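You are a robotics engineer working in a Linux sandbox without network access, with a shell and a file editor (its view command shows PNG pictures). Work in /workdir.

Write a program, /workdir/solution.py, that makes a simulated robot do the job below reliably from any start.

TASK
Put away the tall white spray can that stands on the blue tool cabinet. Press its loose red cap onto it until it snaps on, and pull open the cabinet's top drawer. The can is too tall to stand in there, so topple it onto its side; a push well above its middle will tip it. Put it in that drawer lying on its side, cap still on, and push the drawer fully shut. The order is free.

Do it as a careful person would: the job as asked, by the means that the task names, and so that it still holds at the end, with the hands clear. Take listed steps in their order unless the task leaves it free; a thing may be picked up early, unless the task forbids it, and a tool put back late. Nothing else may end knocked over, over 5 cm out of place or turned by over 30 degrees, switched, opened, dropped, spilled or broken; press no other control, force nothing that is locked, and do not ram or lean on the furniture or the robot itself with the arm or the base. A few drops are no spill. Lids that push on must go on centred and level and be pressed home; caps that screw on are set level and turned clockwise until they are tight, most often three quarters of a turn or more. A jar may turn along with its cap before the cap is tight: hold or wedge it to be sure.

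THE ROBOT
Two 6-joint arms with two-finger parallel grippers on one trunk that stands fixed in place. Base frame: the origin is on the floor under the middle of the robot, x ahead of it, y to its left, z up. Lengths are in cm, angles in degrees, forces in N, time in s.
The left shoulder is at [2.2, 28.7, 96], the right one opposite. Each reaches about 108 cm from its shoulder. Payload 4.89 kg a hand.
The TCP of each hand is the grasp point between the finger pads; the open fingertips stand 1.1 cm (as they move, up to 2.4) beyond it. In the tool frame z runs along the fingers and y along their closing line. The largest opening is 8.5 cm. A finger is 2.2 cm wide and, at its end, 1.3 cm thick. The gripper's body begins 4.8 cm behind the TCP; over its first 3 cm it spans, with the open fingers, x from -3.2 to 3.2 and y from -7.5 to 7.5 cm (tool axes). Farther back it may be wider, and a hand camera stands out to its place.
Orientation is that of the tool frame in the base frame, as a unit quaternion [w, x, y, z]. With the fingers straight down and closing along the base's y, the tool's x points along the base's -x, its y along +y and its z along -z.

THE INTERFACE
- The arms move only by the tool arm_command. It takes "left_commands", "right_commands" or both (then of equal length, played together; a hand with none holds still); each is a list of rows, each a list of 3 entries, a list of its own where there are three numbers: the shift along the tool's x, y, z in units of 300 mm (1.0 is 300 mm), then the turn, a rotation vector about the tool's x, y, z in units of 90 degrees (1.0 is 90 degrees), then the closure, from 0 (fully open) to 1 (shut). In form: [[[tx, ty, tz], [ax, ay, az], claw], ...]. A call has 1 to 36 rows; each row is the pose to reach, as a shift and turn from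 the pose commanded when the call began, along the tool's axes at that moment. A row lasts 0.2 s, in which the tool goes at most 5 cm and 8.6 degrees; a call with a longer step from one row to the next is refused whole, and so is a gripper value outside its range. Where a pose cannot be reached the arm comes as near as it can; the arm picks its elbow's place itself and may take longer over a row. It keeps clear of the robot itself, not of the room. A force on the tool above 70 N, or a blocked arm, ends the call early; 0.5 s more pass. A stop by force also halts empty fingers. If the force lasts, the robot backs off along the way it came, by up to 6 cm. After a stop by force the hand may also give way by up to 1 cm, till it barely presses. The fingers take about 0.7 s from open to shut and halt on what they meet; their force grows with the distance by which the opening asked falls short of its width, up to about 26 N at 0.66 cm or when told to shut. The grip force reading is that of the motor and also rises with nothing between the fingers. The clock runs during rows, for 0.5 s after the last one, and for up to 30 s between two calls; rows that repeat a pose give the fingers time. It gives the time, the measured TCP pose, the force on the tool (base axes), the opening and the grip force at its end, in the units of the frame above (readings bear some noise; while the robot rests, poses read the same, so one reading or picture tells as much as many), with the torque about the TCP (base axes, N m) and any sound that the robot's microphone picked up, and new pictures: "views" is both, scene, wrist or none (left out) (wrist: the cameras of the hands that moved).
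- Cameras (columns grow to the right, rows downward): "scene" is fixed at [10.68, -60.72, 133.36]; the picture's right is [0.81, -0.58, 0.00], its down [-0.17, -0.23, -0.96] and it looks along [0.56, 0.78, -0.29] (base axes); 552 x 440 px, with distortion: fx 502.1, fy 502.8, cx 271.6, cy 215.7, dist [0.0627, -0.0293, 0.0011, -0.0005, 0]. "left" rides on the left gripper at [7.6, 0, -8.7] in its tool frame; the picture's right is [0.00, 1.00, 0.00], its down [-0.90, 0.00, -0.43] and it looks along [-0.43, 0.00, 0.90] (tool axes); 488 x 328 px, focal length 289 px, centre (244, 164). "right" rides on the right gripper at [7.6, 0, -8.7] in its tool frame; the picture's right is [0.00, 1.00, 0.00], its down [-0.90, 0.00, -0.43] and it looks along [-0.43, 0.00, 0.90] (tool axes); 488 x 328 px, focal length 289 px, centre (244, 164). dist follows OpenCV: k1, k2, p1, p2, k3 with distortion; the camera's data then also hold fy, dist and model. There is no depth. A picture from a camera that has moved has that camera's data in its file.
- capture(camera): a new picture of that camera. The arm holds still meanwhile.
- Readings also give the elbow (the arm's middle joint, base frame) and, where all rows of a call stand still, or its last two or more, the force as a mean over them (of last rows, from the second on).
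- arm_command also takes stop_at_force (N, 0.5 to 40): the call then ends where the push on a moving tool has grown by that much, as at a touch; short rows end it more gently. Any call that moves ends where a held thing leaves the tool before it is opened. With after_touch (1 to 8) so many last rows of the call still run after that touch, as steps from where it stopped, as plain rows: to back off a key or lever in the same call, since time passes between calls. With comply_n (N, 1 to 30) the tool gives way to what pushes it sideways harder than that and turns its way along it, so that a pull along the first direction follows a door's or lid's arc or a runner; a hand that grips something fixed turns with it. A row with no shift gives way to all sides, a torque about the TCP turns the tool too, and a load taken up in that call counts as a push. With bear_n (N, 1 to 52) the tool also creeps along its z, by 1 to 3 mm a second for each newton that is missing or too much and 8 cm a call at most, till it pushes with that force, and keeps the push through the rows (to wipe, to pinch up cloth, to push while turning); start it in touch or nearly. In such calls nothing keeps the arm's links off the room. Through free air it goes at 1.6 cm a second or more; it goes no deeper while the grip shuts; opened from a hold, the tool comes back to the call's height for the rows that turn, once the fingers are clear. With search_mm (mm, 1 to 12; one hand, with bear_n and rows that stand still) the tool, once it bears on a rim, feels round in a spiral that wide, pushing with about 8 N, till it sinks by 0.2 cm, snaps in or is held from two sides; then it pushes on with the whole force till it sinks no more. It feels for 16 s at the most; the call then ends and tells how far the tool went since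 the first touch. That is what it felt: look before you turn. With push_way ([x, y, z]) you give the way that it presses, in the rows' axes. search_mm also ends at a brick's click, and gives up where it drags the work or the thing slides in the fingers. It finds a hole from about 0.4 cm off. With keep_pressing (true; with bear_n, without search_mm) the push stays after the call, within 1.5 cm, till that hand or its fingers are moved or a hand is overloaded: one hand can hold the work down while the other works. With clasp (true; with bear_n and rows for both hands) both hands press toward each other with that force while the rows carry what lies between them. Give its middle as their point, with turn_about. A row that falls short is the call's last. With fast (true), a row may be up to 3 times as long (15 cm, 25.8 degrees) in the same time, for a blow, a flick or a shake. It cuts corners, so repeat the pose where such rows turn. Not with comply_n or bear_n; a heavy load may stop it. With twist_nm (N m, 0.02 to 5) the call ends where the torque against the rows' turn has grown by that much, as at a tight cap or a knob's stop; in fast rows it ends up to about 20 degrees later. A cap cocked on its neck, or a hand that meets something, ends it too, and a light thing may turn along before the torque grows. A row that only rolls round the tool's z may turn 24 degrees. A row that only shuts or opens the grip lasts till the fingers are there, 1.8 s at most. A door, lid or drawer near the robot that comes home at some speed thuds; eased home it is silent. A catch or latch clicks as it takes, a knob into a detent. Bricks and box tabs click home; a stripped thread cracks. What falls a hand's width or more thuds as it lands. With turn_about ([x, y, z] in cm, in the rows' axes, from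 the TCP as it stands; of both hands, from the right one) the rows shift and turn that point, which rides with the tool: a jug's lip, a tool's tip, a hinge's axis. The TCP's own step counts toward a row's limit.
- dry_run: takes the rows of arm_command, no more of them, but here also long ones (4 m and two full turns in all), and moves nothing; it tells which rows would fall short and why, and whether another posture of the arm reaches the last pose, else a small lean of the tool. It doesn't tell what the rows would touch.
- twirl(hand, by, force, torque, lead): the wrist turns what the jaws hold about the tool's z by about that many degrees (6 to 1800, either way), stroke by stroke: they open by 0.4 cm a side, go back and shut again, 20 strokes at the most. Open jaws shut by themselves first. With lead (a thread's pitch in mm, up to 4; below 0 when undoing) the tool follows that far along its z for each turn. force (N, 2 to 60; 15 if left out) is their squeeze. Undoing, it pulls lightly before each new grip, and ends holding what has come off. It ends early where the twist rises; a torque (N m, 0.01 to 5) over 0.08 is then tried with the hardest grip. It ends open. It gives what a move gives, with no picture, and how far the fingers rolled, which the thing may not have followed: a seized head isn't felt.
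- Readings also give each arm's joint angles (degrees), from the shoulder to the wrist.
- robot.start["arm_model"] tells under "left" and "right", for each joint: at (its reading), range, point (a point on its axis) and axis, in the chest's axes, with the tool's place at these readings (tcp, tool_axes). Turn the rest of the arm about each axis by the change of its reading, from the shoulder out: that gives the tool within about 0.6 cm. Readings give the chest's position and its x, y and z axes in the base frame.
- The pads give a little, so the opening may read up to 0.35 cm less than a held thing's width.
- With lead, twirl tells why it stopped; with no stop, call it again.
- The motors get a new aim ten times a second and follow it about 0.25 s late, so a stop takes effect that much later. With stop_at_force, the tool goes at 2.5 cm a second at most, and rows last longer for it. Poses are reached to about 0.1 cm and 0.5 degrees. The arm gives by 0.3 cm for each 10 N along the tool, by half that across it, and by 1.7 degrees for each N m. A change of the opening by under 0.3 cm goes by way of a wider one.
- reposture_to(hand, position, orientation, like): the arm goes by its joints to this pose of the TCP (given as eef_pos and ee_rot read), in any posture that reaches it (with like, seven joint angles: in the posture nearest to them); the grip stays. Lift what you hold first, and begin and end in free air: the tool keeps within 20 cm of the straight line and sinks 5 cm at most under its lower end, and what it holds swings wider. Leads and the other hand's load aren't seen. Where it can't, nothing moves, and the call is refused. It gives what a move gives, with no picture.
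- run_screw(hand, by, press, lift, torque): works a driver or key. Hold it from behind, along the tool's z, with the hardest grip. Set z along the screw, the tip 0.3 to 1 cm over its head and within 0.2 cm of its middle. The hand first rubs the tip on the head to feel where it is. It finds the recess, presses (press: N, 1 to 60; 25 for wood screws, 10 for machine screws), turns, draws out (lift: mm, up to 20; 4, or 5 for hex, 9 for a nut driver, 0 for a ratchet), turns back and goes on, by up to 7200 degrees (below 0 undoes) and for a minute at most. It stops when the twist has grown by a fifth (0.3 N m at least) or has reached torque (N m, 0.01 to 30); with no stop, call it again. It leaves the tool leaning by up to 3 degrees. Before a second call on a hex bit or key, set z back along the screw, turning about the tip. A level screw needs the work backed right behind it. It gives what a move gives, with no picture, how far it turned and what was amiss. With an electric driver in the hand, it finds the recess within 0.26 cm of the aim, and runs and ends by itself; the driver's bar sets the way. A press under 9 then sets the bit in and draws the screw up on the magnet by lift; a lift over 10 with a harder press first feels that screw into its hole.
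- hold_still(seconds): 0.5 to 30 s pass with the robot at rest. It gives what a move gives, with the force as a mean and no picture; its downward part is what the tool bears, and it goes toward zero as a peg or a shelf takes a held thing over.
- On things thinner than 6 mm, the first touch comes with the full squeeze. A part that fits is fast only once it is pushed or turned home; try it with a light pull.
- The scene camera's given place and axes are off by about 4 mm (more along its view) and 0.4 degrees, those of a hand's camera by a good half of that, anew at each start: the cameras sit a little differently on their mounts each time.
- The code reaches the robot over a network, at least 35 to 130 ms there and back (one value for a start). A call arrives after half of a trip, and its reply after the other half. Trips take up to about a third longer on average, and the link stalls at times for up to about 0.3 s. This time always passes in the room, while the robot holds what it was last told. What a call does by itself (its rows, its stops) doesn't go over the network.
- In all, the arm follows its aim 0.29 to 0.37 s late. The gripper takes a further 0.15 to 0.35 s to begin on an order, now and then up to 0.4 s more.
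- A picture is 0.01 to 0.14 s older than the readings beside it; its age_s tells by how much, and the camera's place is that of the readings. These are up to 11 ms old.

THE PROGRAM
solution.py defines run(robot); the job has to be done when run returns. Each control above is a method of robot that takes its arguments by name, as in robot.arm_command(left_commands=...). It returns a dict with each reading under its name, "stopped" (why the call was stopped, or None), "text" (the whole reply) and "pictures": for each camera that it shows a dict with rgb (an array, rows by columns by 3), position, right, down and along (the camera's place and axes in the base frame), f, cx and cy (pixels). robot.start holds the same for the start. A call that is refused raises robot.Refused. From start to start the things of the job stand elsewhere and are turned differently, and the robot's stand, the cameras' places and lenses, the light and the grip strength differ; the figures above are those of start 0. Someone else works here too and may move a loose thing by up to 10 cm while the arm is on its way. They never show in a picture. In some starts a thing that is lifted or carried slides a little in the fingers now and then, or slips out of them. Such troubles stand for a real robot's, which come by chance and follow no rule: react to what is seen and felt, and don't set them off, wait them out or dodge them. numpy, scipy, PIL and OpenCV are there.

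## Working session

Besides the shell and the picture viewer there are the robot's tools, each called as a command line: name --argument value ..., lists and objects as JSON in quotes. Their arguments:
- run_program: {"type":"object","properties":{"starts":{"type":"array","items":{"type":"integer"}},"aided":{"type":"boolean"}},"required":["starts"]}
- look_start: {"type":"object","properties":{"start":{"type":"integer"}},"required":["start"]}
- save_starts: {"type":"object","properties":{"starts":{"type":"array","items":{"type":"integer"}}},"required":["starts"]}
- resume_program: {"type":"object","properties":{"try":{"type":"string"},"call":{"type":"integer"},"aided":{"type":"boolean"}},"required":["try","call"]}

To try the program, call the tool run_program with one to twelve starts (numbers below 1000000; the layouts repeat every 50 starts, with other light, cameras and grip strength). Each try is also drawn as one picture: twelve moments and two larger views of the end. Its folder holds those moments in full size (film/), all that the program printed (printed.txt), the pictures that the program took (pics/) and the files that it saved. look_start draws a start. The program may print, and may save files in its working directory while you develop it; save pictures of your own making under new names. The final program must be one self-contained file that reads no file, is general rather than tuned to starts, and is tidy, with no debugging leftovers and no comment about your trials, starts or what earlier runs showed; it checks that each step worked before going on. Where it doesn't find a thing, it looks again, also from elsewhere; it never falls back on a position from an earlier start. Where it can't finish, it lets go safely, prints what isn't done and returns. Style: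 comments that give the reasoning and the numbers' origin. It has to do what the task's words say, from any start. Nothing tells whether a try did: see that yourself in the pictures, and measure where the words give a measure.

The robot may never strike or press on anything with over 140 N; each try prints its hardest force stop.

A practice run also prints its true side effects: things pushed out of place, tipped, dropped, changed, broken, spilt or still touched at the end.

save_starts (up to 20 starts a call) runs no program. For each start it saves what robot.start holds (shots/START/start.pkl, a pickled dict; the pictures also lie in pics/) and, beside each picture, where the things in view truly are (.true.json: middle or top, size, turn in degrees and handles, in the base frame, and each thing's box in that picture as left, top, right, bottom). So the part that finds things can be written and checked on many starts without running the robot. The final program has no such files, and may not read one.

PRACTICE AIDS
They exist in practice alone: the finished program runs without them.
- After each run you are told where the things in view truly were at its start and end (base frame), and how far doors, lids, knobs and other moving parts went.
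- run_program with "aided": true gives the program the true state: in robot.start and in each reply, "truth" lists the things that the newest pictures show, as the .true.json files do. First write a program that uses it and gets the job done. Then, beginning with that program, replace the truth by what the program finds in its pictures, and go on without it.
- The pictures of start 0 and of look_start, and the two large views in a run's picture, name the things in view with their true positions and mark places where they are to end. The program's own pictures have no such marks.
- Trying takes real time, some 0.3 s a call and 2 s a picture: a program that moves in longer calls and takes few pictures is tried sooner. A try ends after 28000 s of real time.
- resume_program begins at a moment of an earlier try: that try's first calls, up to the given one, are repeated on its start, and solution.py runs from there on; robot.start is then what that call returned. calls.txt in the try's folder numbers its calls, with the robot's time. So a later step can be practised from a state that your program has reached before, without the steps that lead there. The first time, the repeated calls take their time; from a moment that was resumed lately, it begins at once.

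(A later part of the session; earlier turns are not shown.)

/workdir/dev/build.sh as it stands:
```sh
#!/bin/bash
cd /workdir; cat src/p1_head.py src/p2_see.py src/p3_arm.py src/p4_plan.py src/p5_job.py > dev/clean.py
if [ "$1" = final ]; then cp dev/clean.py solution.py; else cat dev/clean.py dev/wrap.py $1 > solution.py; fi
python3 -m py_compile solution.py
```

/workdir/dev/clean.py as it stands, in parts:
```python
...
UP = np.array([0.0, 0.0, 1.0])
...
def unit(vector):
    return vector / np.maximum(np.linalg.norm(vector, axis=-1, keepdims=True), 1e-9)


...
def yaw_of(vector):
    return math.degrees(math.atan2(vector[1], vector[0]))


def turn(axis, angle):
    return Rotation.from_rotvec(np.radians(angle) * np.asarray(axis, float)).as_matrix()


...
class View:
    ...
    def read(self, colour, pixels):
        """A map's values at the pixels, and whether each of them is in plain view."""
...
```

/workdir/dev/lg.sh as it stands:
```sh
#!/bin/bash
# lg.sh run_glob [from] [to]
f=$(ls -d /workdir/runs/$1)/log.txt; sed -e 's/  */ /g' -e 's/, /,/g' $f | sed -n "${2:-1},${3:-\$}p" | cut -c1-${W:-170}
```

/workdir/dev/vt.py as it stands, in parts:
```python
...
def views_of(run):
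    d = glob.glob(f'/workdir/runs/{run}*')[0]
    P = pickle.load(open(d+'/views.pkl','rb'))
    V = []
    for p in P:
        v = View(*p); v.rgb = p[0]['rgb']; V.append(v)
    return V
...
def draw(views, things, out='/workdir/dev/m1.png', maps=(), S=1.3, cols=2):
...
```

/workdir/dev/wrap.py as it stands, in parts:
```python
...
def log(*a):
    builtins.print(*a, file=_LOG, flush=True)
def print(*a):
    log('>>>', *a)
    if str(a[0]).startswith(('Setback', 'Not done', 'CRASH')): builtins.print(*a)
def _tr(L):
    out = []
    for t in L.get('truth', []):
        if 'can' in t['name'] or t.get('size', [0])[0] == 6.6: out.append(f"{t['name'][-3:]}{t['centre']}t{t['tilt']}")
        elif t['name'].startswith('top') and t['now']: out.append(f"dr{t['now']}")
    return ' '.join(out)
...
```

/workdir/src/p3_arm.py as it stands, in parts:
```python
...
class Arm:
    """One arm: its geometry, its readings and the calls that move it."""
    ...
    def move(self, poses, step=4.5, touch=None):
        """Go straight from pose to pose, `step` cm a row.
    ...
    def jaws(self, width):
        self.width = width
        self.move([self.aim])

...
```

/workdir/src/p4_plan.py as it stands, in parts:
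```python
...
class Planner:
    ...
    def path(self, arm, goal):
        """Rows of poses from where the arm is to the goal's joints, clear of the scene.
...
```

run_program --starts '[12,21,26,35,1,3,4,5]' --aided true

```text
start 12: the program ran to its end; ended at 110 s after 65 calls; force stops 0; side effects: none; picture: runs/015_start12/film.png
truly, at the start (base frame, cm): penetrating oil can middle [78.3, -21.6, 104.1], turned -143.0 degrees; top tool cabinet drawer middle [83.8, -10.3, 87.2], slid to 0.0 (shut 0.0, open 37.5); lid middle [68.3, -16.6, 98.3], turned 45.0 degrees; steel parts dish middle [67.2, -32.4, 98.1], turned -135.0 degrees
truly, at the end (base frame, cm): penetrating oil can middle [84.8, -26.8, 99.3], turned -132.0 degrees; top tool cabinet drawer middle [65.5, 8.0, 87.2], slid to 25.84 (shut 0.0, open 37.5)
truly, parts that move: top tool cabinet drawer slides from 0 (shut) to 375 (open) mm: 0 at the start, 0 to 258.4 on the way, 258.4 at the end; second tool cabinet drawer slides from 0 (shut) to 375 (open) mm: 0 at the start, 0 to 0 on the way, 0 at the end; third tool cabinet drawer slides from 0 (shut) to 375 (open) mm: 0 at the start, 0 to 0 on the way, 0 at the end; fourth tool cabinet drawer slides from 0 (shut) to 375 (open) mm: 0 at the start, 0 to 0 on the way, 0 at the end
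Setback: no clear path for the right arm
Setback: no clear path for the right arm
Setback: no clear path for the right arm
Setback: no clear path for the right arm
Setback: no clear path for the right arm
Not done: laying the can in the drawer, shutting the drawer.

start 21: the program ran to its end; ended at 209 s after 106 calls; force stops 0; side effects: none; picture: runs/015_start21/film.png
truly, at the start (base frame, cm): penetrating oil can middle [90.1, 3.1, 104.1], turned -83.0 degrees; top tool cabinet drawer middle [86.5, 2.0, 87.2], slid to 0.0 (shut 0.0, open 37.5)
truly, at the end (base frame, cm): top tool cabinet drawer middle [86.5, 2.0, 87.2], slid to -0.0 (shut 0.0, open 37.5)
truly, parts that move: top tool cabinet drawer slides from 0 (shut) to 375 (open) mm: 0 at the start, 0 to 257.8 on the way, -0 at the end; second tool cabinet drawer slides from 0 (shut) to 375 (open) mm: 0 at the start, 0 to 0 on the way, 0 at the end; third tool cabinet drawer slides from 0 (shut) to 375 (open) mm: 0 at the start, 0 to 0 on the way, 0 at the end; fourth tool cabinet drawer slides from 0 (shut) to 375 (open) mm: 0 at the start, 0 to 0 on the way, 0 at the end

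start 26: the program ran to its end; ended at 135 s after 81 calls; force stops 0; side effects: none; picture: runs/015_start26/film.png
truly, at the start (base frame, cm): penetrating oil can middle [60.3, 10.6, 104.1], turned 162.0 degrees; top tool cabinet drawer middle [66.5, 2.0, 87.2], slid to 0.0 (shut 0.0, open 37.5); lid middle [70.4, 16.1, 117.5], turned -78.0 degrees; motor oil bottle middle [70.4, 16.1, 107.1], turned -78.0 degrees; lid middle [60.0, -12.9, 98.3], turned 90.0 degrees
truly, at the end (base frame, cm): penetrating oil can middle [60.3, 10.6, 104.1], turned 162.0 degrees; top tool cabinet drawer middle [66.5, 2.0, 87.2], slid to 0.0 (shut 0.0, open 37.5); lid middle [70.4, 16.1, 117.5], turned -78.0 degrees; lid middle [59.5, -23.9, 99.3], turned -101.0 degrees
truly, parts that move: top tool cabinet drawer slides from 0 (shut) to 375 (open) mm: 0 at the start, 0 to 0 on the way, 0 at the end; second tool cabinet drawer slides from 0 (shut) to 375 (open) mm: 0 at the start, 0 to 0 on the way, 0 at the end; third tool cabinet drawer slides from 0 (shut) to 375 (open) mm: 0 at the start, 0 to 0 on the way, 0 at the end; fourth tool cabinet drawer slides from 0 (shut) to 375 (open) mm: 0 at the start, 0 to 0 on the way, 0 at the end
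Setback: the thing is no longer in the fingers
Setback: the cap did not snap on
Setback: the fingers met something on the way to their grip
Setback: the fingers met something on the way to their grip
Setback: the fingers met something on the way to their grip
Not done: snapping the cap on, laying the can in the drawer, shutting the drawer.

start 35: the program ran to its end; ended at 210 s after 112 calls; force stops 0; side effects: none; picture: runs/015_start35/film.png
truly, at the start (base frame, cm): penetrating oil can middle [64.5, 20.3, 104.1], turned -132.0 degrees; top tool cabinet drawer middle [71.5, 7.0, 87.2], slid to 0.0 (shut 0.0, open 37.5); lid middle [65.0, -7.8, 98.3], turned 90.0 degrees; lid middle [75.4, 21.2, 117.5], turned -78.0 degrees
truly, at the end (base frame, cm): top tool cabinet drawer middle [71.5, 7.0, 87.2], slid to -0.0 (shut 0.0, open 37.5); lid middle [75.4, 21.2, 117.5], turned -78.0 degrees
truly, parts that move: top tool cabinet drawer slides from 0 (shut) to 375 (open) mm: 0 at the start, 0 to 257.9 on the way, -0 at the end; second tool cabinet drawer slides from 0 (shut) to 375 (open) mm: 0 at the start, 0 to 0 on the way, 0 at the end; third tool cabinet drawer slides from 0 (shut) to 375 (open) mm: 0 at the start, 0 to 0 on the way, 0 at the end; fourth tool cabinet drawer slides from 0 (shut) to 375 (open) mm: 0 at the start, 0 to 0 on the way, 0 at the end

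start 1: the program ran to its end; ended at 177 s after 108 calls; force stops 0; side effects: none; picture: runs/015_start1/film.png
truly, at the start (base frame, cm): penetrating oil can middle [73.6, 8.5, 104.1], turned -102.0 degrees; top tool cabinet drawer middle [66.5, 7.0, 87.2], slid to 0.0 (shut 0.0, open 37.5); lid middle [74.3, -1.0, 98.3], turned 90.0 degrees
truly, at the end (base frame, cm): penetrating oil can middle [72.4, -2.1, 99.3], turned 3.0 degrees; top tool cabinet drawer middle [66.5, 7.0, 87.2], slid to 0.0 (shut 0.0, open 37.5)
truly, parts that move: top tool cabinet drawer slides from 0 (shut) to 375 (open) mm: 0 at the start, 0 to 0 on the way, 0 at the end; second tool cabinet drawer slides from 0 (shut) to 375 (open) mm: 0 at the start, 0 to 0 on the way, 0 at the end; third tool cabinet drawer slides from 0 (shut) to 375 (open) mm: 0 at the start, 0 to 0 on the way, 0 at the end; fourth tool cabinet drawer slides from 0 (shut) to 375 (open) mm: 0 at the start, 0 to 0 on the way, 0 at the end
Setback: the cap did not snap on
Setback: the right arm stopped: stopped in row 11 (right hand): the held thing left the tool; the commanded pose is now the measured one
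Setback: the fingers met something on the way to their grip
Setback: the right arm fell short of its pose
Setback: the fingers met something on the way to their grip
Not done: snapping the cap on, laying the can in the drawer, shutting the drawer.

start 3: the program ran to its end; ended at 179 s after 91 calls; force stops 0; side effects: none; picture: runs/015_start3/film.png
truly, at the start (base frame, cm): penetrating oil can middle [60.7, -23.8, 104.1], turned -30.0 degrees; top tool cabinet drawer middle [66.5, -3.0, 87.2], slid to 0.0 (shut 0.0, open 37.5); lid middle [76.3, 18.0, 117.5], turned -78.0 degrees; lid middle [65.9, -11.0, 98.3], turned 90.0 degrees
truly, at the end (base frame, cm): penetrating oil can middle [67.7, -3.3, 88.5], turned -1.0 degrees; top tool cabinet drawer middle [66.5, -3.0, 87.2], slid to -0.0 (shut 0.0, open 37.5); lid middle [76.3, 18.0, 117.5], turned -78.0 degrees
truly, parts that move: top tool cabinet drawer slides from 0 (shut) to 375 (open) mm: 0 at the start, 0 to 257.3 on the way, -0 at the end; second tool cabinet drawer slides from 0 (shut) to 375 (open) mm: 0 at the start, 0 to 0 on the way, 0 at the end; third tool cabinet drawer slides from 0 (shut) to 375 (open) mm: 0 at the start, 0 to 0 on the way, 0 at the end; fourth tool cabinet drawer slides from 0 (shut) to 375 (open) mm: 0 at the start, 0 to 0 on the way, 0 at the end

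start 4: the program ran to its end; ended at 262 s after 147 calls; force stops 0; side effects: none; picture: runs/015_start4/film.png
truly, at the start (base frame, cm): penetrating oil can middle [63.7, -15.5, 104.1], turned -130.0 degrees; top tool cabinet drawer middle [71.5, 2.0, 87.2], slid to 0.0 (shut 0.0, open 37.5)
truly, at the end (base frame, cm): penetrating oil can middle [38.0, 8.8, 88.5], turned 1.0 degrees; top tool cabinet drawer middle [45.6, 2.0, 87.2], slid to 25.9 (shut 0.0, open 37.5)
truly, parts that move: top tool cabinet drawer slides from 0 (shut) to 375 (open) mm: 0 at the start, 0 to 259 on the way, 259 at the end; second tool cabinet drawer slides from 0 (shut) to 375 (open) mm: 0 at the start, 0 to 0 on the way, 0 at the end; third tool cabinet drawer slides from 0 (shut) to 375 (open) mm: 0 at the start, 0 to 0 on the way, 0 at the end; fourth tool cabinet drawer slides from 0 (shut) to 375 (open) mm: 0 at the start, 0 to 0 on the way, 0 at the end
Setback: the thing is no longer in the fingers
Setback: the can is not found
Setback: the can is not found
Setback: the can is not found
Setback: the can is not found
Not done: laying the can in the drawer, shutting the drawer.

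start 5: the program ran to its end; ended at 202 s after 111 calls; force stops 0; side effects: none; picture: runs/015_start5/film.png
truly, at the start (base frame, cm): penetrating oil can middle [85.3, 4.2, 104.1], turned 110.0 degrees; top tool cabinet drawer middle [71.5, -3.0, 87.2], slid to 0.0 (shut 0.0, open 37.5)
truly, at the end (base frame, cm): penetrating oil can middle [85.5, 4.8, 104.1], turned 112.0 degrees; top tool cabinet drawer middle [71.5, -3.0, 87.2], slid to 0.0 (shut 0.0, open 37.5)
truly, parts that move: top tool cabinet drawer slides from 0 (shut) to 375 (open) mm: 0 at the start, 0 to 0 on the way, 0 at the end; second tool cabinet drawer slides from 0 (shut) to 375 (open) mm: 0 at the start, 0 to 0 on the way, 0 at the end; third tool cabinet drawer slides from 0 (shut) to 375 (open) mm: 0 at the start, 0 to 0 on the way, 0 at the end; fourth tool cabinet drawer slides from 0 (shut) to 375 (open) mm: 0 at the start, 0 to 0 on the way, 0 at the end
Setback: the cap did not snap on
Setback: nothing took the load where it was to be set down
Setback: nothing took the load where it was to be set down
Setback: nothing took the load where it was to be set down
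Setback: nothing took the load where it was to be set down
Not done: snapping the cap on, laying the can in the drawer, shutting the drawer.
```

```bash
cd /workdir; cat > dev/ctx.sh <<'EOF'
#!/bin/bash
# ctx.sh run before after [nth-max]: the log around setbacks
sed -e 's/  */ /g' -e 's/, /,/g' -e 's/ ([0-9.]*s)//' -e 's/ t [0-9.]* / /' $(ls -d /workdir/runs/$1)/log.txt | grep -m ${4:-1} -B${2:-6} -A${3:-3} -E "Setback|CRASH" | cut -c1-${W:-180}
EOF
chmod +x dev/ctx.sh; W=260 dev/ctx.sh 015_start12 6 0; echo; dev/ctx.sh 015_start26 3 22 ; echo; dev/ctx.sh 015_start1 16 4 2; echo;  dev/ctx.sh 015_start5 14 3; echo; dev/ctx.sh 015_start4 4 22
```

```text
>>> The can is pushed over.
55 arm r 12 [37.87,-21.84,137.12] F [-1.1,-0.8,-0.1] w 8.51 can[84.8,-26.8,99.3]t90 dr25.84
56 capture right can[84.8,-26.8,99.3]t90 dr25.84
57 capture left can[84.8,-26.8,99.3]t90 dr25.84
 recognise True CAPPED[85.3,-27.5,99.3]ax[0.73,-0.69,0.0]s0.70 DISH[67.2,-32.5,98.1]s0.70 BOTTLE[95.5,-3.5,107.3]s0.85
 carry 3.1 right pick [ 84.6 -26.8 99. ] z[ 0. 0. -1.] place [65.2 7.9 88.2] z[ 0. 0. -1.]
>>> Setback: no clear path for the right arm

18 arm r 1 [59.63,-13.18,98.99] F [0.1,0.1,-0.2] w 6.59 can[60.3,10.6,104.1]t0 lid[60.0,-13.2,98.3]t0
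19 arm r 2 [59.56,-13.08,101.55] F [-0.1,-0.1,0.1] w 6.59 can[60.3,10.6,104.1]t0 lid[59.9,-13.1,100.8]t0
21 arm r 17 [64.05,6.87,123.13] F [0.4,0.1,-0.9] w 0.02 TOUCH ['heard: thud','stopped in row 13 (right hand): the held thing left the tool; the commanded pose is now the measured o
>>> Setback: the thing is no longer in the fingers
23 arm r 12 [37.69,-29.95,136.81] F [-0.4,0.9,0.5] w 8.48 can[60.3,10.6,104.1]t0
24 capture right can[60.3,10.6,104.1]t0
25 capture left can[60.3,10.6,104.1]t0
 recognise True BARE[60.4,10.7,104.1]s0.71 CAP[59.6,2.9,98.3]s0.86 DISH[70.2,-25.3,98.1]s0.51 BOTTLE[70.0,16.3,107.3]s0.81
 carry 0.9 right pick [59.6 2.9 99. ] z[ 0.21 0.37 -0.91] place [ 60.4 10.7 112. ] z[ 0.21 0.37 -0.91]
27 arm r 12 [57.9,-0.22,106.96] F [0.6,0.2,0.0] w 8.48 can[60.3,10.6,104.1]t0 lid[59.3,3.1,98.3]t180
28 capture right can[60.3,10.6,104.1]t0 lid[59.3,3.1,98.3]t180
 find_again CAP[59.6,2.9,98.3]s0.86 -> CAP[59.5,2.8,98.3]s0.96
29 arm r 1 [57.68,-0.47,106.96] F [-0.6,0.2,0.0] w 8.48 can[60.3,10.6,104.1]t0 lid[59.3,3.1,98.3]t180
30 arm r 9 [59.64,2.72,99.02] F [0.3,-0.1,-0.8] w 8.48 6 can[60.3,10.6,104.1]t0 lid[59.3,3.1,98.3]t180
31 arm r 1 [59.64,2.71,99.03] F [-0.3,0.6,1.3] w 6.54 can[60.3,10.6,104.1]t0 lid[59.7,2.9,98.3]t180
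32 arm r 2 [59.65,2.7,101.48] F [0.3,0.4,0.1] w 6.54 can[60.3,10.6,104.1]t0 lid[59.7,2.9,100.7]t180
34 arm r 20 [60.26,10.7,116.69] F [-0.1,-0.6,0.5] w 6.54 can[60.3,10.6,104.1]t0 lid[60.3,10.9,115.9]t180
35 capture right can[60.3,10.6,104.1]t0 lid[60.3,10.9,115.9]t180
 fit_held CAP[60.3,10.7,116.0]s0.00 -> CAP[60.4,10.9,115.8]s0.88
 find_again BARE[60.4,10.7,104.1]s0.71 -> BARE[60.4,10.3,104.1]s0.79
36 arm r 1 [60.28,10.17,116.22] F [-0.5,0.1,0.3] w 6.54 can[60.3,10.6,104.1]t0 lid[60.4,10.3,115.5]t180
37 arm r 20 [60.34,10.02,115.16] F [-0.6,0.5,1.1] w 6.54 TOUCH 22 can[60.3,10.6,104.1]t0 lid[60.4,10.2,114.4]t180
38 arm r 16 [60.31,10.01,115.15] F [1.0,0.2,2.0] w 6.54 TOUCH 32 can[60.3,10.6,104.1]t0 lid[60.4,10.2,114.4]t179
39 arm r 3 [60.4,10.11,116.43] F [-0.2,-0.4,0.4] w 6.54 can[60.3,10.6,104.1]t0 lid[60.5,10.3,115.7]t180
40 hol r 0 [60.41,10.11,116.44] F [0.7,0.5,-0.7] w 6.54 can[60.3,10.6,104.1]t0 lid[60.5,10.3,115.7]t180
41 arm r 10 [60.33,10.05,115.16] F [0.3,0.1,1.9] w 6.54 TOUCH 4 can[60.3,10.6,104.1]t0 lid[60.4,10.2,114.4]t180

16 arm r 1 [74.27,-4.72,107.31] F [-0.5,0.4,-0.4] w 8.53 can[73.6,8.5,104.1]t0 lid[74.3,-1.0,98.3]t0
17 arm r 9 [74.29,-1.07,99.15] F [-0.2,-0.2,-0.8] w 8.53 6 can[73.6,8.5,104.1]t0 lid[74.3,-1.0,98.3]t0
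18 arm r 1 [74.4,-1.01,99.17] F [-0.1,-1.6,1.8] w 6.59 can[73.6,8.5,104.1]t0 lid[74.4,-0.9,98.3]t0
19 arm r 2 [74.3,-1.02,101.51] F [0.4,0.0,-0.1] w 6.59 can[73.6,8.5,104.1]t0 lid[74.3,-0.9,100.6]t0
21 arm r 22 [73.68,8.42,116.63] F [0.3,-0.4,0.2] w 6.59 can[73.6,8.5,104.1]t0 lid[73.7,8.5,115.7]t0
22 capture right can[73.6,8.5,104.1]t0 lid[73.7,8.5,115.7]t0
 fit_held CAP[73.7,8.4,115.8]s0.00 -> CAP[73.6,8.0,116.5]ax[-0.03,-0.12,0.99]s0.81
 find_again BARE[73.7,8.4,104.1]s0.76 -> BARE[73.7,8.7,104.1]s0.80
23 arm r 1 [73.8,9.11,115.63] F [0.2,-0.1,0.2] w 6.59 can[73.6,8.5,104.1]t0 lid[73.8,9.1,114.7]t7
24 arm r 20 [73.75,9.04,110.84] F [1.1,-1.7,16.5] w 6.59 22 can[73.6,8.5,104.1]t0 lid[73.8,9.1,111.4]t5
25 arm r 4 [73.8,9.09,110.39] F [-1.8,-1.8,24.1] w 6.59 32 can[73.6,8.5,104.1]t0 lid[73.8,9.1,111.4]t5
26 arm r 3 [73.87,9.19,110.4] F [-0.2,-0.2,0.1] w 6.59 can[73.7,8.6,104.1]t1 lid[73.9,9.2,111.4]t6
27 hol r 0 [73.86,9.2,110.4] F [0.5,0.0,0.2] w 6.59 can[73.7,8.6,104.1]t1 lid[73.9,9.2,111.4]t6
28 arm r 10 [73.84,9.17,110.4] F [-0.5,-0.2,0.7] w 6.59 TOUCH 4 can[73.7,8.5,104.1]t0 lid[73.8,9.2,111.4]t6
29 arm r 1 [73.85,9.17,110.39] F [-0.3,0.0,-0.4] w 8.52 can[73.6,8.5,104.1]t0 lid[73.8,9.2,111.4]t7
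30 arm r 4 [73.09,6.5,118.97] F [0.6,0.4,-0.3] w 8.52 can[73.6,8.5,104.1]t0 lid[73.8,9.2,111.4]t7
>>> Setback: the cap did not snap on
32 arm r 14 [38.09,-29.87,136.98] F [0.3,0.0,0.6] w 8.52 can[73.6,8.5,104.1]t0
33 capture right can[73.6,8.5,104.1]t0
34 capture left can[73.6,8.5,104.1]t0
 recognise True CAPPED[73.6,8.4,104.8]s0.71 DISH[84.4,-13.3,98.1]s0.61 BOTTLE[85.0,28.2,107.3]s0.79
--
 recognise True BARE[69.8,-2.0,99.3]ax[-0.34,-0.94,0.0]s0.66 CAP[63.1,-18.1,98.3]s0.80 DISH[84.5,-13.3,98.1]s0.63 BOTTLE[85.0,28.1,107.3]s0.80
 carry 3.3 right pick [ 63.1 -18.1 99. ] z[ 0.25 0.07 -0.97] place [ 67.3 -8.8 100. ] z[ 0.25 0.07 -0.97]
47 arm r 10 [60.72,-18.73,107.72] F [0.3,-0.8,0.0] w 8.52 can[70.0,-1.6,99.3]t90 lid[62.9,-17.9,98.3]t180
48 capture right can[70.0,-1.6,99.3]t90 lid[62.9,-17.9,98.3]t180
 find_again CAP[63.1,-18.1,98.3]s0.80 -> CAP[63.1,-17.9,98.3]s0.96
49 arm r 1 [60.8,-18.48,107.72] F [0.8,0.8,-0.4] w 8.52 can[70.0,-1.6,99.3]t90 lid[62.9,-17.9,98.3]t180
50 arm r 9 [63.1,-17.91,99.02] F [0.6,-0.3,-0.7] w 8.52 6 can[70.0,-1.6,99.3]t90 lid[62.9,-17.9,98.3]t180
51 arm r 1 [63.1,-17.89,99.04] F [0.4,-0.5,0.7] w 6.48 can[70.0,-1.6,99.3]t90 lid[63.0,-17.9,98.3]t180
52 arm r 2 [63.12,-17.89,101.49] F [0.0,0.2,1.2] w 6.48 can[70.0,-1.6,99.3]t90 lid[63.0,-17.9,100.7]t180
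54 arm r 12 [67.34,-8.77,105.15] F [-0.5,-4.9,10.5] w 6.48 can[70.1,-1.3,99.3]t90 lid[67.2,-8.8,104.4]t178
55 arm r 1 [67.32,-8.72,104.98] F [-2.0,-4.1,13.0] w 6.48 can[70.1,-1.3,99.3]t90 lid[67.1,-8.8,104.3]t176
56 capture right can[70.1,-1.3,99.3]t90 lid[67.1,-8.8,104.3]t176
 fit_held CAP[67.4,-8.7,104.2]s0.00 -> CAP[67.4,-8.7,104.3]ax[-0.05,-0.02,1.0]s0.87
 find_again BARE[69.8,-2.0,99.3]ax[-0.34,-0.94,0.0]s0.66 -> BARE[70.1,-1.6,99.3]ax[-0.34,-0.94,0.0]s0.57
57 arm r 2 [66.73,-9.96,103.52] F [-4.7,-0.1,32.7] w 6.48 can[70.0,-1.7,99.9]t98 lid[66.2,-10.1,102.9]t150
58 arm r 20 [66.77,-10.25,99.38] F [1.2,-0.9,0.4] w 6.56 TOUCH 22 ['stopped in row 11 (right hand): the held thing left the tool; the commanded pose is now the measured one'] can[7
>>> Setback: the right arm stopped: stopped in row 11 (right hand): the held thing left the tool; the commanded pose is now the measured one
60 arm r 3 [63.15,-17.95,101.59] F [0.4,0.5,0.1] w 6.56 can[72.8,-1.9,99.3]t90 lid[63.2,-17.9,100.7]t179
61 arm r 12 [63.16,-17.95,99.21] F [-0.3,0.1,0.7] w 6.56 TOUCH 4 can[72.8,-1.9,99.3]t90 lid[63.2,-17.9,98.3]t180
62 arm r 1 [63.16,-17.95,99.21] F [-1.1,0.2,0.7] w 8.51 can[72.8,-1.9,99.3]t90 lid[63.2,-17.9,98.3]t180
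63 arm r 4 [60.89,-18.47,107.79] F [0.0,0.1,0.5] w 8.51 can[72.8,-1.9,99.3]t90 lid[63.2,-17.9,98.3]t180

18 arm r 1 [71.75,-10.95,99.0] F [-0.6,0.0,0.4] w 6.59 can[85.3,4.2,104.1]t0 lid[71.7,-10.9,98.3]t0
19 arm r 2 [71.58,-10.89,101.43] F [-0.1,-0.6,-0.3] w 6.59 can[85.3,4.2,104.1]t0 lid[71.5,-10.9,100.7]t0
21 arm r 20 [85.58,4.17,116.56] F [0.2,-0.6,-0.6] w 6.51 can[85.3,4.2,104.1]t0 lid[85.4,3.9,115.9]t1
22 capture right can[85.3,4.2,104.1]t0 lid[85.4,3.9,115.9]t1
 fit_held CAP[85.6,4.2,115.9]s0.00 -> CAP[85.8,4.7,115.1]ax[0.08,0.12,0.99]s0.92
 find_again BARE[85.7,4.3,104.1]s0.63 -> BARE[85.4,4.7,104.1]s0.61
23 arm r 1 [84.96,3.8,116.68] F [-0.6,0.4,-0.2] w 6.51 can[85.3,4.2,104.1]t0 lid[84.8,3.6,116.0]t8
24 arm r 20 [84.9,3.97,112.11] F [1.9,1.3,16.3] w 6.51 22 can[85.2,4.1,104.1]t1 lid[84.8,3.8,111.4]t4
25 arm r 4 [84.93,4.02,112.0] F [3.9,3.0,29.3] w 6.51 32 can[85.2,4.1,104.1]t1 lid[84.9,3.9,111.4]t3
26 arm r 3 [84.99,4.04,112.1] F [1.3,1.7,7.4] w 6.51 can[85.2,4.1,104.1]t1 lid[84.9,3.9,111.4]t2
27 hol r 0 [84.97,4.06,112.09] F [0.6,0.5,7.1] w 6.51 can[85.2,4.2,104.1]t1 lid[84.9,3.9,111.4]t2
28 arm r 10 [85.01,4.09,112.13] F [-0.1,0.9,2.4] w 6.51 TOUCH 4 can[85.2,4.2,104.1]t0 lid[84.9,4.0,111.5]t2
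29 arm r 1 [85.07,4.05,112.02] F [-0.4,1.0,0.2] w 8.47 can[85.2,4.2,104.1]t0 lid[85.2,4.2,111.4]t0
30 arm r 4 [82.06,-1.39,118.59] F [-0.1,0.4,0.8] w 8.47 can[85.2,4.2,104.1]t0 lid[85.2,4.2,111.4]t0
>>> Setback: the cap did not snap on
32 arm r 14 [38.2,-30.09,136.92] F [-0.6,1.0,0.1] w 8.47 can[85.2,4.2,104.1]t0
33 capture right can[85.2,4.2,104.1]t0
34 capture left can[85.2,4.2,104.1]t0

64 arm r 9 [68.37,-8.94,99.43] F [-0.6,-0.3,-0.3] w 8.51 6 can[68.3,-8.5,99.3]t90 dr25.88 lid[72.1,-2.5,99.3]t90
65 arm r 1 [68.37,-8.94,99.46] F [-0.8,-0.5,-0.1] w 6.54 can[68.5,-8.7,99.3]t90 dr25.88 lid[72.4,-2.7,99.3]t90
66 arm r 2 [68.26,-8.95,101.87] F [-0.6,0.4,-3.5] w 6.54 can[68.4,-8.7,101.7]t90 dr25.88 lid[72.3,-2.7,101.7]t90
68 arm r 14 [54.71,-1.67,104.56] F [0.0,0.5,0.3] w 0.01 TOUCH ['heard: pop','stopped in row 8 (right hand): the held thing left the tool; the commanded pose is now the measured one
>>> Setback: the thing is no longer in the fingers
69 arm r 3 [54.59,-1.7,109.91] F [0.8,-0.2,-0.9] w 0.01 can[38.0,8.8,88.5]t90 dr25.9 lid[64.3,13.2,98.3]t180
71 arm r 11 [37.82,-30.14,137.01] F [0.3,0.2,0.6] w 8.52 can[38.0,8.8,88.5]t90 dr25.9
72 capture right can[38.0,8.8,88.5]t90 dr25.9
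73 capture left can[38.0,8.8,88.5]t90 dr25.9
 recognise False CAP[64.4,13.1,98.3]s0.87 DISH[80.9,-17.9,98.1]s0.79 BOTTLE[80.8,23.0,107.3]s0.82
75 arm r 9 [69.41,-15.02,129.28] F [-0.3,0.3,0.8] w 8.52 can[38.0,8.8,88.5]t90 dr25.9 lid[64.3,13.2,98.3]t180
76 capture right can[38.0,8.8,88.5]t90 dr25.9 lid[64.3,13.2,98.3]t180
78 arm r 9 [37.93,-29.87,136.89] F [1.3,0.5,-0.3] w 8.52 can[38.0,8.8,88.5]t90 dr25.9
 recognise False CAP[64.4,13.3,98.3]s0.86 DISH[80.8,-18.0,98.1]s0.80 BOTTLE[80.8,23.0,107.3]s0.75
80 arm l 9 [69.07,18.27,129.05] F [0.6,0.6,-0.1] w 8.52 can[38.0,8.8,88.5]t90 dr25.9 lid[64.3,13.2,98.3]t180
81 capture left can[38.0,8.8,88.5]t90 dr25.9 lid[64.3,13.2,98.3]t180
83 arm l 9 [38.08,29.98,136.86] F [-0.1,0.6,-0.8] w 8.52 can[38.0,8.8,88.5]t90 dr25.9
 recognise False CAP[64.5,13.2,98.3]s0.86 DISH[80.7,-17.9,98.1]s0.78 BOTTLE[80.5,22.9,107.3]s0.79
85 arm r 9 [44.74,1.39,123.86] F [-0.2,0.0,0.2] w 8.52 can[38.0,8.8,88.5]t90 dr25.9 lid[64.3,13.2,98.3]t180
86 capture right can[38.0,8.8,88.5]t90 dr25.9 lid[64.3,13.2,98.3]t180
 measure_drawer 25.700000000000024 vs 25.79
 find_can BARE[38.1,8.6,88.5]ax[-0.02,1.0,0.0]s0.76
>>> Setback: the can is not found
88 arm r 9 [38.05,-30.1,137.33] F [-0.4,-0.2,-0.7] w 8.52 can[38.0,8.8,88.5]t90 dr25.9
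89 capture right can[38.0,8.8,88.5]t90 dr25.9
90 capture left can[38.0,8.8,88.5]t90 dr25.9
 recognise False CAP[64.5,13.1,98.3]s0.88 DISH[80.8,-17.9,98.1]s0.79 BOTTLE[80.8,22.9,107.3]s0.82
```

```bash
cd /workdir && ls runs/015_start4/ runs/015_start4/film; grep -n "^68 " runs/015_start4/log.txt; grep -n "^21 " runs/015_start26/log.txt; python3 - <<'EOF'
import sys; sys.path.insert(0,'/workdir/dev')
from vt import *
a=views_of('015_start1'); b=views_of('015_start26'); c=views_of('015_start4')
draw([a[5],b[4],b[8],b[9],c[-1],c[-2]],[],S=1.0,cols=3)
print(len(a),len(b),len(c))
EOF
```

```text
runs/015_start4/:
calls.txt
film
film.png
log.txt
pics
printed.txt
solution.py
views.pkl

runs/015_start4/film:
00_0s.png
01_26s.png
02_40s.png
03_59s.png
04_86s.png
05_105s.png
06_118s.png
07_140s.png
08_168s.png
09_201s.png
10_224s.png
11_262s.png
70:68 arm r 14 t 127.8 [54.71, -1.67, 104.56] F [0.0, 0.5, 0.3] w 0.01 TOUCH  ['heard: pop', 'stopped in row 8 (right hand): the held thing left the tool; the commanded pose is now the measured one'] can[41.6, 8.8, 88.9]t93 dr25.88 lid[65.3, 13.2, 98.9]t170
20:21 arm r 17 t 30.8 [64.05, 6.87, 123.13] F [0.4, 0.1, -0.9] w 0.02 TOUCH  ['heard: thud', 'stopped in row 13 (right hand): the held thing left the tool; the commanded pose is now the measured one'] can[60.3, 10.6, 104.1]t0 lid[59.3, 3.1, 98.3]t180
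20 19 33
```

View /workdir/dev/m1.png

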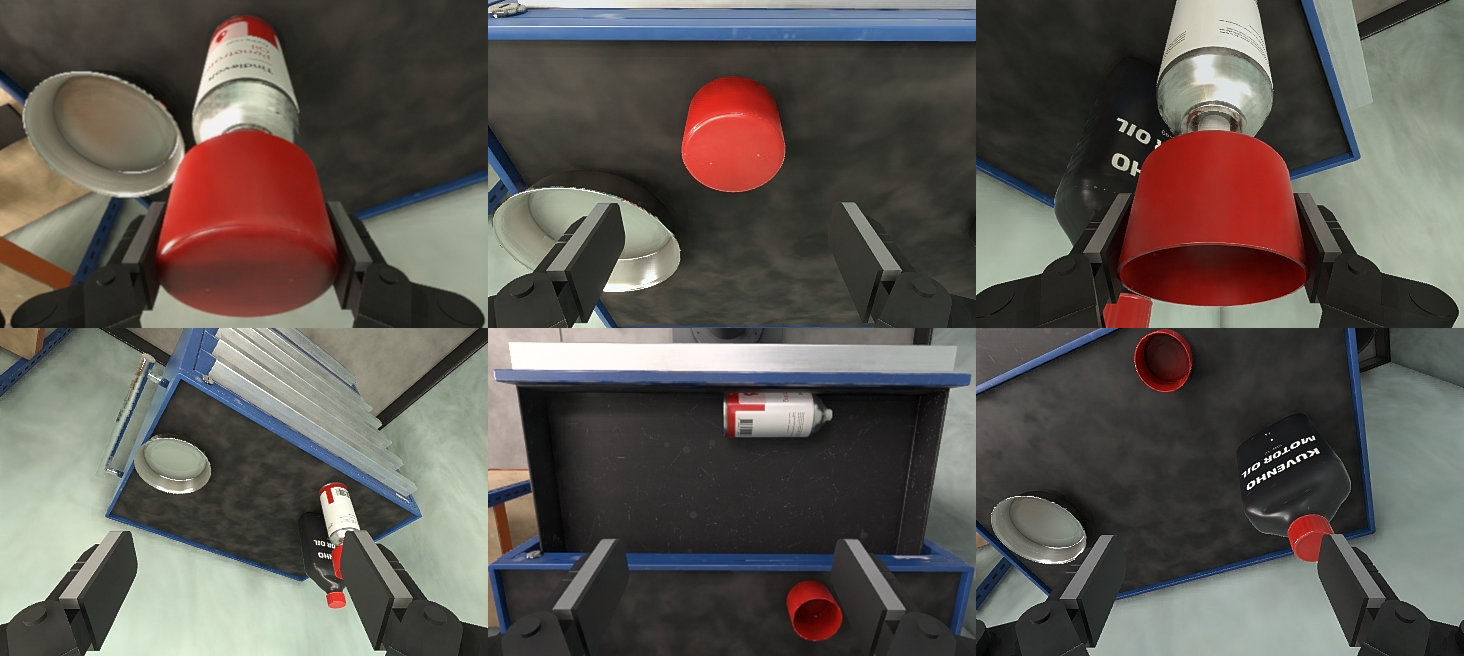

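```bash
cd /workdir && dev/lg.sh 015_start3 | grep -A14 "pushed over" | cut -c1-150; grep find_cabinet runs/015_start3/log.txt
```

```text
>>> The can is pushed over.
61 arm r 8 t 118.7 [37.93,-29.67,137.25] F [-0.1,0.1,-0.3] w 8.48 can[60.3,-15.5,99.3]t90 dr25.73
62 capture right can[60.3,-15.5,99.3]t90 dr25.73
63 capture left can[60.3,-15.5,99.3]t90 dr25.73
 recognise True CAPPED[60.2,-14.7,99.3]ax[0.02,1.0,0.0]s0.84 DISH[76.1,-22.9,98.1]s0.73 BOTTLE[75.9,18.0,107.3]s0.85 (1.9s)
 carry 1.8 left pick [ 60.2 -15.7 99. ] z[ 0. 0. -1.] place [41.3 -3.8 88.2] z[ 0. 0. -1.] (0.2s)
65 arm l 15 t 125.2 [60.14,-15.8,108.09] F [0.3,-0.3,0.3] w 8.5 can[60.3,-15.5,99.3]t90 dr25.73 lid[60.5,-8.3,99.3]t90
66 capture left can[60.3,-15.5,99.3]t90 dr25.73 lid[60.5,-8.3,99.3]t90
 find_again CAPPED[60.2,-14.7,99.3]ax[0.02,1.0,0.0]s0.84 -> CAPPED[60.3,-15.0,99.3]ax[0.03,1.0,0.0]s0.75 (0.0s)
67 arm l 1 t 126.4 [60.28,-16.06,108.11] F [-0.5,-0.4,-0.5] w 8.5 can[60.3,-15.5,99.3]t90 dr25.73 lid[60.5,-8.3,99.3]t90
68 arm l 9 t 130.8 [60.34,-16.09,99.04] F [-0.8,0.0,0.4] w 8.5 6 can[60.3,-15.5,99.3]t90 dr25.73 lid[60.5,-8.3,99.3]t90
69 arm l 1 t 133.0 [60.34,-16.09,99.06] F [-0.5,0.5,1.0] w 6.55 can[60.4,-15.5,99.3]t90 dr25.73 lid[60.5,-8.3,99.3]t90
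70 arm l 2 t 134.2 [60.38,-15.96,101.45] F [-0.2,0.3,-3.4] w 6.55 can[60.4,-15.4,101.7]t90 dr25.73 lid[60.5,-8.2,101.7]t90
72 arm l 13 t 137.8 [41.28,-3.86,90.73] F [0.0,-0.6,-2.7] w 6.55 can[41.3,-3.3,91.0]t90 dr25.73 lid[41.4,3.9,91.0]t90
73 arm l 12 t 140.3 [41.32,-3.88,88.25] F [0.4,1.1,-2.6] w 6.55 TOUCH 4 can[41.3,-3.3,88.5]t90 dr25.73 lid[41.4,3.9,88.5]t90
    find_cabinet Cabinet(origin=array([54.33282878, -2.83884578,  0.        ]), yaw=-0.07953537504424597, drawn=0.0) (2.0s)
```

```bash
cd /workdir && cat > dev/x1.py <<'EOF'

def run(robot):
    P = builtins.print
    arm = Arm(robot, 'left'); arm.width = 0.0
    p, R = arm.pose
    def rep(tag):
        L = robot.hold_still(seconds=2.5); c = robot.capture(camera='left')
        P(tag, [l for l in arm.reading['text'].split('\n') + L['text'].split('\n') if l.startswith('heard')], _tr(c))
        T = c['truth']
        can = [t for t in T if 'can' in t['name']]; lid = [t for t in T if t.get('size', [0])[0] == 6.6 and 'can' not in t['name']]
        if not can or not lid: return None
        a, b = np.array(can[0]['centre']), np.array(lid[0]['centre'])
        return (a, unit(b - a)) if abs(np.linalg.norm(a - b) - 7.2) < 0.4 and abs(a[2] - b[2]) < 0.5 else None
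    for x, z, pitch in ((42, 95, 0), (42, 101, 0), (42, 101, 15), (42, 101, -15), (42, 105, 0), (52.5, 101, 0)):
        arm.move([(np.array([arm.aim[0][0], arm.aim[0][1], 106]), arm.aim[1]), (np.array([x, -4, 106.]), R), (np.array([x, -4, z]), R @ turn([0, 1, 0], pitch))])
        arm.jaws(8.5)
        snd = arm.reading
        arm.move([(np.array([42, -4, 115.]), R)]); arm.reading['text'] += '\n' + snd['text']
        r = rep((x, z, pitch))
        if r is None: break
        a, ax = r
        if not 37 < a[0] < 47: P('not graspable'); break
        T = turn(UP, yaw_of(ax) - 88.5) @ R
        arm.move([(a + 12 * UP, T), (a - 0.3 * UP - 0.3 * ax, T)], 2.5); arm.jaws(0.0)
EOF
dev/build.sh dev/x1.py
```

```text
(no output)
```

resume_program --try "runs/015_start3" --call 70 --aided true

```text
start 3: the program ran to its end; ended at 142 s after 5 calls; force stops 0; side effects: none; picture: runs/016_start3/film.png
truly, at the start (base frame, cm): penetrating oil can middle [60.7, -23.8, 104.1], turned -30.0 degrees; top tool cabinet drawer middle [66.5, -3.0, 87.2], slid to 0.0 (shut 0.0, open 37.5); lid middle [76.3, 18.0, 117.5], turned -78.0 degrees; lid middle [65.9, -11.0, 98.3], turned 90.0 degrees
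truly, at the end (base frame, cm): penetrating oil can middle [33.8, -2.8, 88.5], turned 174.0 degrees; top tool cabinet drawer middle [40.7, -3.0, 87.2], slid to 25.79 (shut 0.0, open 37.5); lid middle [34.6, 4.4, 88.5], turned 173.0 degrees; lid middle [76.3, 18.0, 117.5], turned -78.0 degrees; motor oil bottle middle [76.3, 18.0, 107.1], turned -78.0 degrees; steel parts dish middle [76.3, -23.0, 98.1], turned -90.0 degrees; second tool cabinet drawer middle [66.5, -3.0, 77.9], slid to 0.0 (shut 0.0, open 37.5)
truly, parts that move: top tool cabinet drawer slides from 0 (shut) to 375 (open) mm: 0 at the start, 0 to 257.9 on the way, 257.9 at the end; second tool cabinet drawer slides from 0 (shut) to 375 (open) mm: 0 at the start, 0 to 0 on the way, 0 at the end; third tool cabinet drawer slides from 0 (shut) to 375 (open) mm: 0 at the start, 0 to 0 on the way, 0 at the end; fourth tool cabinet drawer slides from 0 (shut) to 375 (open) mm: 0 at the start, 0 to 0 on the way, 0 at the end
(42, 95, 0) [] can[33.8, -2.8, 88.5]t90 dr25.79 lid[34.6, 4.4, 88.5]t90
not graspable
```

```bash
cd /workdir && echo 0 > /tmp/ctr && chmod 666 /tmp/ctr && cat > dev/x1.py <<'EOF'

def run(robot):
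    P = builtins.print
    n = int(open('/tmp/ctr').read()); open('/tmp/ctr', 'w').write(str(n + 1))
    arm = Arm(robot, 'left'); arm.width = 0.0
    p, R = arm.pose
    x, z, pitch, yaw = ((44, 101, 0, 0), (44, 101, 15, 0), (44, 101, -15, 0), (52.8, 101, 0, 0), (52.8, 101, 0, 35), (52.8, 101, 0, -35), (62, 105, -15, 0))[n]
    T = turn(UP, yaw) @ R @ turn([0, 1, 0], pitch)
    arm.move([(np.array([p[0], p[1], 106]), R), (np.array([x, -4, 106.]), T), (np.array([x, -4, z + (2 if abs(pitch) and x > 50 else 0)]), T)])
    arm.jaws(8.5); t = arm.reading['text']
    arm.move([(np.array([42, -4, 120.]), R)]); t += '\n' + arm.reading['text']
    P(x, z, pitch, yaw, [l for l in t.split('\n') if l.startswith('heard')], _tr(robot.capture(camera='left')))
EOF
dev/build.sh dev/x1.py
```

```text
(no output)
```

resume_program --try "runs/015_start3" --call 70 --aided true

```text
start 3: the program ran to its end; ended at 139 s after 4 calls; force stops 0; side effects: none; picture: runs/017_start3/film.png
truly, at the start (base frame, cm): penetrating oil can middle [60.7, -23.8, 104.1], turned -30.0 degrees; top tool cabinet drawer middle [66.5, -3.0, 87.2], slid to 0.0 (shut 0.0, open 37.5); lid middle [76.3, 18.0, 117.5], turned -78.0 degrees; lid middle [65.9, -11.0, 98.3], turned 90.0 degrees
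truly, at the end (base frame, cm): penetrating oil can middle [39.2, -6.0, 88.5], turned 175.0 degrees; top tool cabinet drawer middle [40.7, -3.0, 87.2], slid to 25.78 (shut 0.0, open 37.5); lid middle [39.9, 1.1, 88.5], turned -5.0 degrees; lid middle [76.3, 18.0, 117.5], turned -78.0 degrees; motor oil bottle middle [76.3, 18.0, 107.1], turned -78.0 degrees
truly, parts that move: top tool cabinet drawer slides from 0 (shut) to 375 (open) mm: 0 at the start, 0 to 257.9 on the way, 257.8 at the end; second tool cabinet drawer slides from 0 (shut) to 375 (open) mm: 0 at the start, 0 to 0 on the way, 0 at the end
44 101 0 0 ['heard: thud'] can[39.2, -6.0, 88.5]t90 dr25.78 lid[39.9, 1.1, 88.5]t90
```

resume_program --try "runs/015_start3" --call 70 --aided true

```text
start 3: the program ran to its end; ended at 139 s after 4 calls; force stops 0; side effects: none; picture: runs/018_start3/film.png
truly, at the start (base frame, cm): penetrating oil can middle [60.7, -23.8, 104.1], turned -30.0 degrees; top tool cabinet drawer middle [66.5, -3.0, 87.2], slid to 0.0 (shut 0.0, open 37.5); lid middle [76.3, 18.0, 117.5], turned -78.0 degrees; lid middle [65.9, -11.0, 98.3], turned 90.0 degrees
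truly, at the end (base frame, cm): penetrating oil can middle [37.1, -0.7, 88.5], turned 172.0 degrees; top tool cabinet drawer middle [40.7, -3.0, 87.2], slid to 25.79 (shut 0.0, open 37.5); lid middle [38.1, 6.4, 88.5], turned -8.0 degrees; lid middle [76.3, 18.0, 117.5], turned -78.0 degrees; motor oil bottle middle [76.3, 18.0, 107.1], turned -78.0 degrees
truly, parts that move: top tool cabinet drawer slides from 0 (shut) to 375 (open) mm: 0 at the start, 0 to 257.9 on the way, 257.9 at the end; second tool cabinet drawer slides from 0 (shut) to 375 (open) mm: 0 at the start, 0 to 0 on the way, 0 at the end
44 101 15 0 ['heard: thud, thud'] can[37.1, -0.7, 88.5]t90 dr25.79 lid[38.1, 6.4, 88.5]t90
```

resume_program --try "runs/015_start3" --call 70 --aided true

```text
start 3: the program ran to its end; ended at 139 s after 4 calls; force stops 0; side effects: none; picture: runs/019_start3/film.png
truly, at the start (base frame, cm): penetrating oil can middle [60.7, -23.8, 104.1], turned -30.0 degrees; top tool cabinet drawer middle [66.5, -3.0, 87.2], slid to 0.0 (shut 0.0, open 37.5); lid middle [76.3, 18.0, 117.5], turned -78.0 degrees; lid middle [65.9, -11.0, 98.3], turned 90.0 degrees
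truly, at the end (base frame, cm): penetrating oil can middle [41.6, -1.6, 88.5], turned -8.0 degrees; top tool cabinet drawer middle [40.7, -3.0, 87.2], slid to 25.79 (shut 0.0, open 37.5); lid middle [42.7, 5.5, 88.5], turned -8.0 degrees; lid middle [76.3, 18.0, 117.5], turned -78.0 degrees; motor oil bottle middle [76.3, 18.0, 107.1], turned -78.0 degrees
truly, parts that move: top tool cabinet drawer slides from 0 (shut) to 375 (open) mm: 0 at the start, 0 to 257.9 on the way, 257.9 at the end; second tool cabinet drawer slides from 0 (shut) to 375 (open) mm: 0 at the start, 0 to 0 on the way, 0 at the end
44 101 -15 0 ['heard: thud'] can[41.6, -1.6, 88.5]t90 dr25.79 lid[42.7, 5.5, 88.5]t90
```

resume_program --try "runs/015_start3" --call 70 --aided true

```text
start 3: the program ran to its end; ended at 139 s after 4 calls; force stops 0; side effects: none; picture: runs/020_start3/film.png
truly, at the start (base frame, cm): penetrating oil can middle [60.7, -23.8, 104.1], turned -30.0 degrees; top tool cabinet drawer middle [66.5, -3.0, 87.2], slid to 0.0 (shut 0.0, open 37.5); lid middle [76.3, 18.0, 117.5], turned -78.0 degrees; lid middle [65.9, -11.0, 98.3], turned 90.0 degrees
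truly, at the end (base frame, cm): penetrating oil can middle [33.0, -2.1, 88.5], turned 0.0 degrees; top tool cabinet drawer middle [40.7, -3.0, 87.2], slid to 25.79 (shut 0.0, open 37.5); lid middle [33.0, 5.1, 88.5], turned 0.0 degrees; lid middle [76.3, 18.0, 117.5], turned -78.0 degrees; motor oil bottle middle [76.3, 18.0, 107.1], turned -78.0 degrees
truly, parts that move: top tool cabinet drawer slides from 0 (shut) to 375 (open) mm: 0 at the start, 0 to 257.9 on the way, 257.9 at the end; second tool cabinet drawer slides from 0 (shut) to 375 (open) mm: 0 at the start, 0 to 0 on the way, 0 at the end
52.8 101 0 0 ['heard: thud'] can[33.0, -2.1, 88.5]t90 dr25.79 lid[33.0, 5.1, 88.5]t90
```

resume_program --try "runs/015_start3" --call 70 --aided true

```text
start 3: the program ran to its end; ended at 139 s after 4 calls; force stops 0; side effects: none; picture: runs/021_start3/film.png
truly, at the start (base frame, cm): penetrating oil can middle [60.7, -23.8, 104.1], turned -30.0 degrees; top tool cabinet drawer middle [66.5, -3.0, 87.2], slid to 0.0 (shut 0.0, open 37.5); lid middle [76.3, 18.0, 117.5], turned -78.0 degrees; lid middle [65.9, -11.0, 98.3], turned 90.0 degrees
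truly, at the end (base frame, cm): penetrating oil can middle [36.3, -7.1, 88.5], turned -156.0 degrees; top tool cabinet drawer middle [40.7, -3.0, 87.2], slid to 25.82 (shut 0.0, open 37.5); lid middle [33.4, -0.5, 88.5], turned -156.0 degrees; lid middle [76.3, 18.0, 117.5], turned -78.0 degrees; motor oil bottle middle [76.3, 18.0, 107.1], turned -78.0 degrees
truly, parts that move: top tool cabinet drawer slides from 0 (shut) to 375 (open) mm: 0 at the start, 0 to 258.2 on the way, 258.2 at the end; second tool cabinet drawer slides from 0 (shut) to 375 (open) mm: 0 at the start, 0 to 0 on the way, 0 at the end
52.8 101 0 35 ['heard: thud'] can[36.3, -7.1, 88.5]t90 dr25.82 lid[33.4, -0.5, 88.5]t90
```

resume_program --try "runs/015_start3" --call 70 --aided true

```text
start 3: the program ran to its end; ended at 139 s after 4 calls; force stops 0; side effects: none; picture: runs/022_start3/film.png
truly, at the start (base frame, cm): penetrating oil can middle [60.7, -23.8, 104.1], turned -30.0 degrees; top tool cabinet drawer middle [66.5, -3.0, 87.2], slid to 0.0 (shut 0.0, open 37.5); lid middle [76.3, 18.0, 117.5], turned -78.0 degrees; lid middle [65.9, -11.0, 98.3], turned 90.0 degrees
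truly, at the end (base frame, cm): penetrating oil can middle [42.5, 1.2, 88.5], turned 170.0 degrees; top tool cabinet drawer middle [40.7, -3.0, 87.2], slid to 25.79 (shut 0.0, open 37.5); lid middle [43.8, 8.3, 88.5], turned -10.0 degrees; lid middle [76.3, 18.0, 117.5], turned -78.0 degrees; motor oil bottle middle [76.3, 18.0, 107.1], turned -78.0 degrees
truly, parts that move: top tool cabinet drawer slides from 0 (shut) to 375 (open) mm: 0 at the start, 0 to 257.9 on the way, 257.9 at the end; second tool cabinet drawer slides from 0 (shut) to 375 (open) mm: 0 at the start, 0 to 0 on the way, 0 at the end
52.8 101 0 -35 [] can[42.7, 1.2, 88.5]t90 dr25.79 lid[43.9, 8.3, 88.5]t90
```

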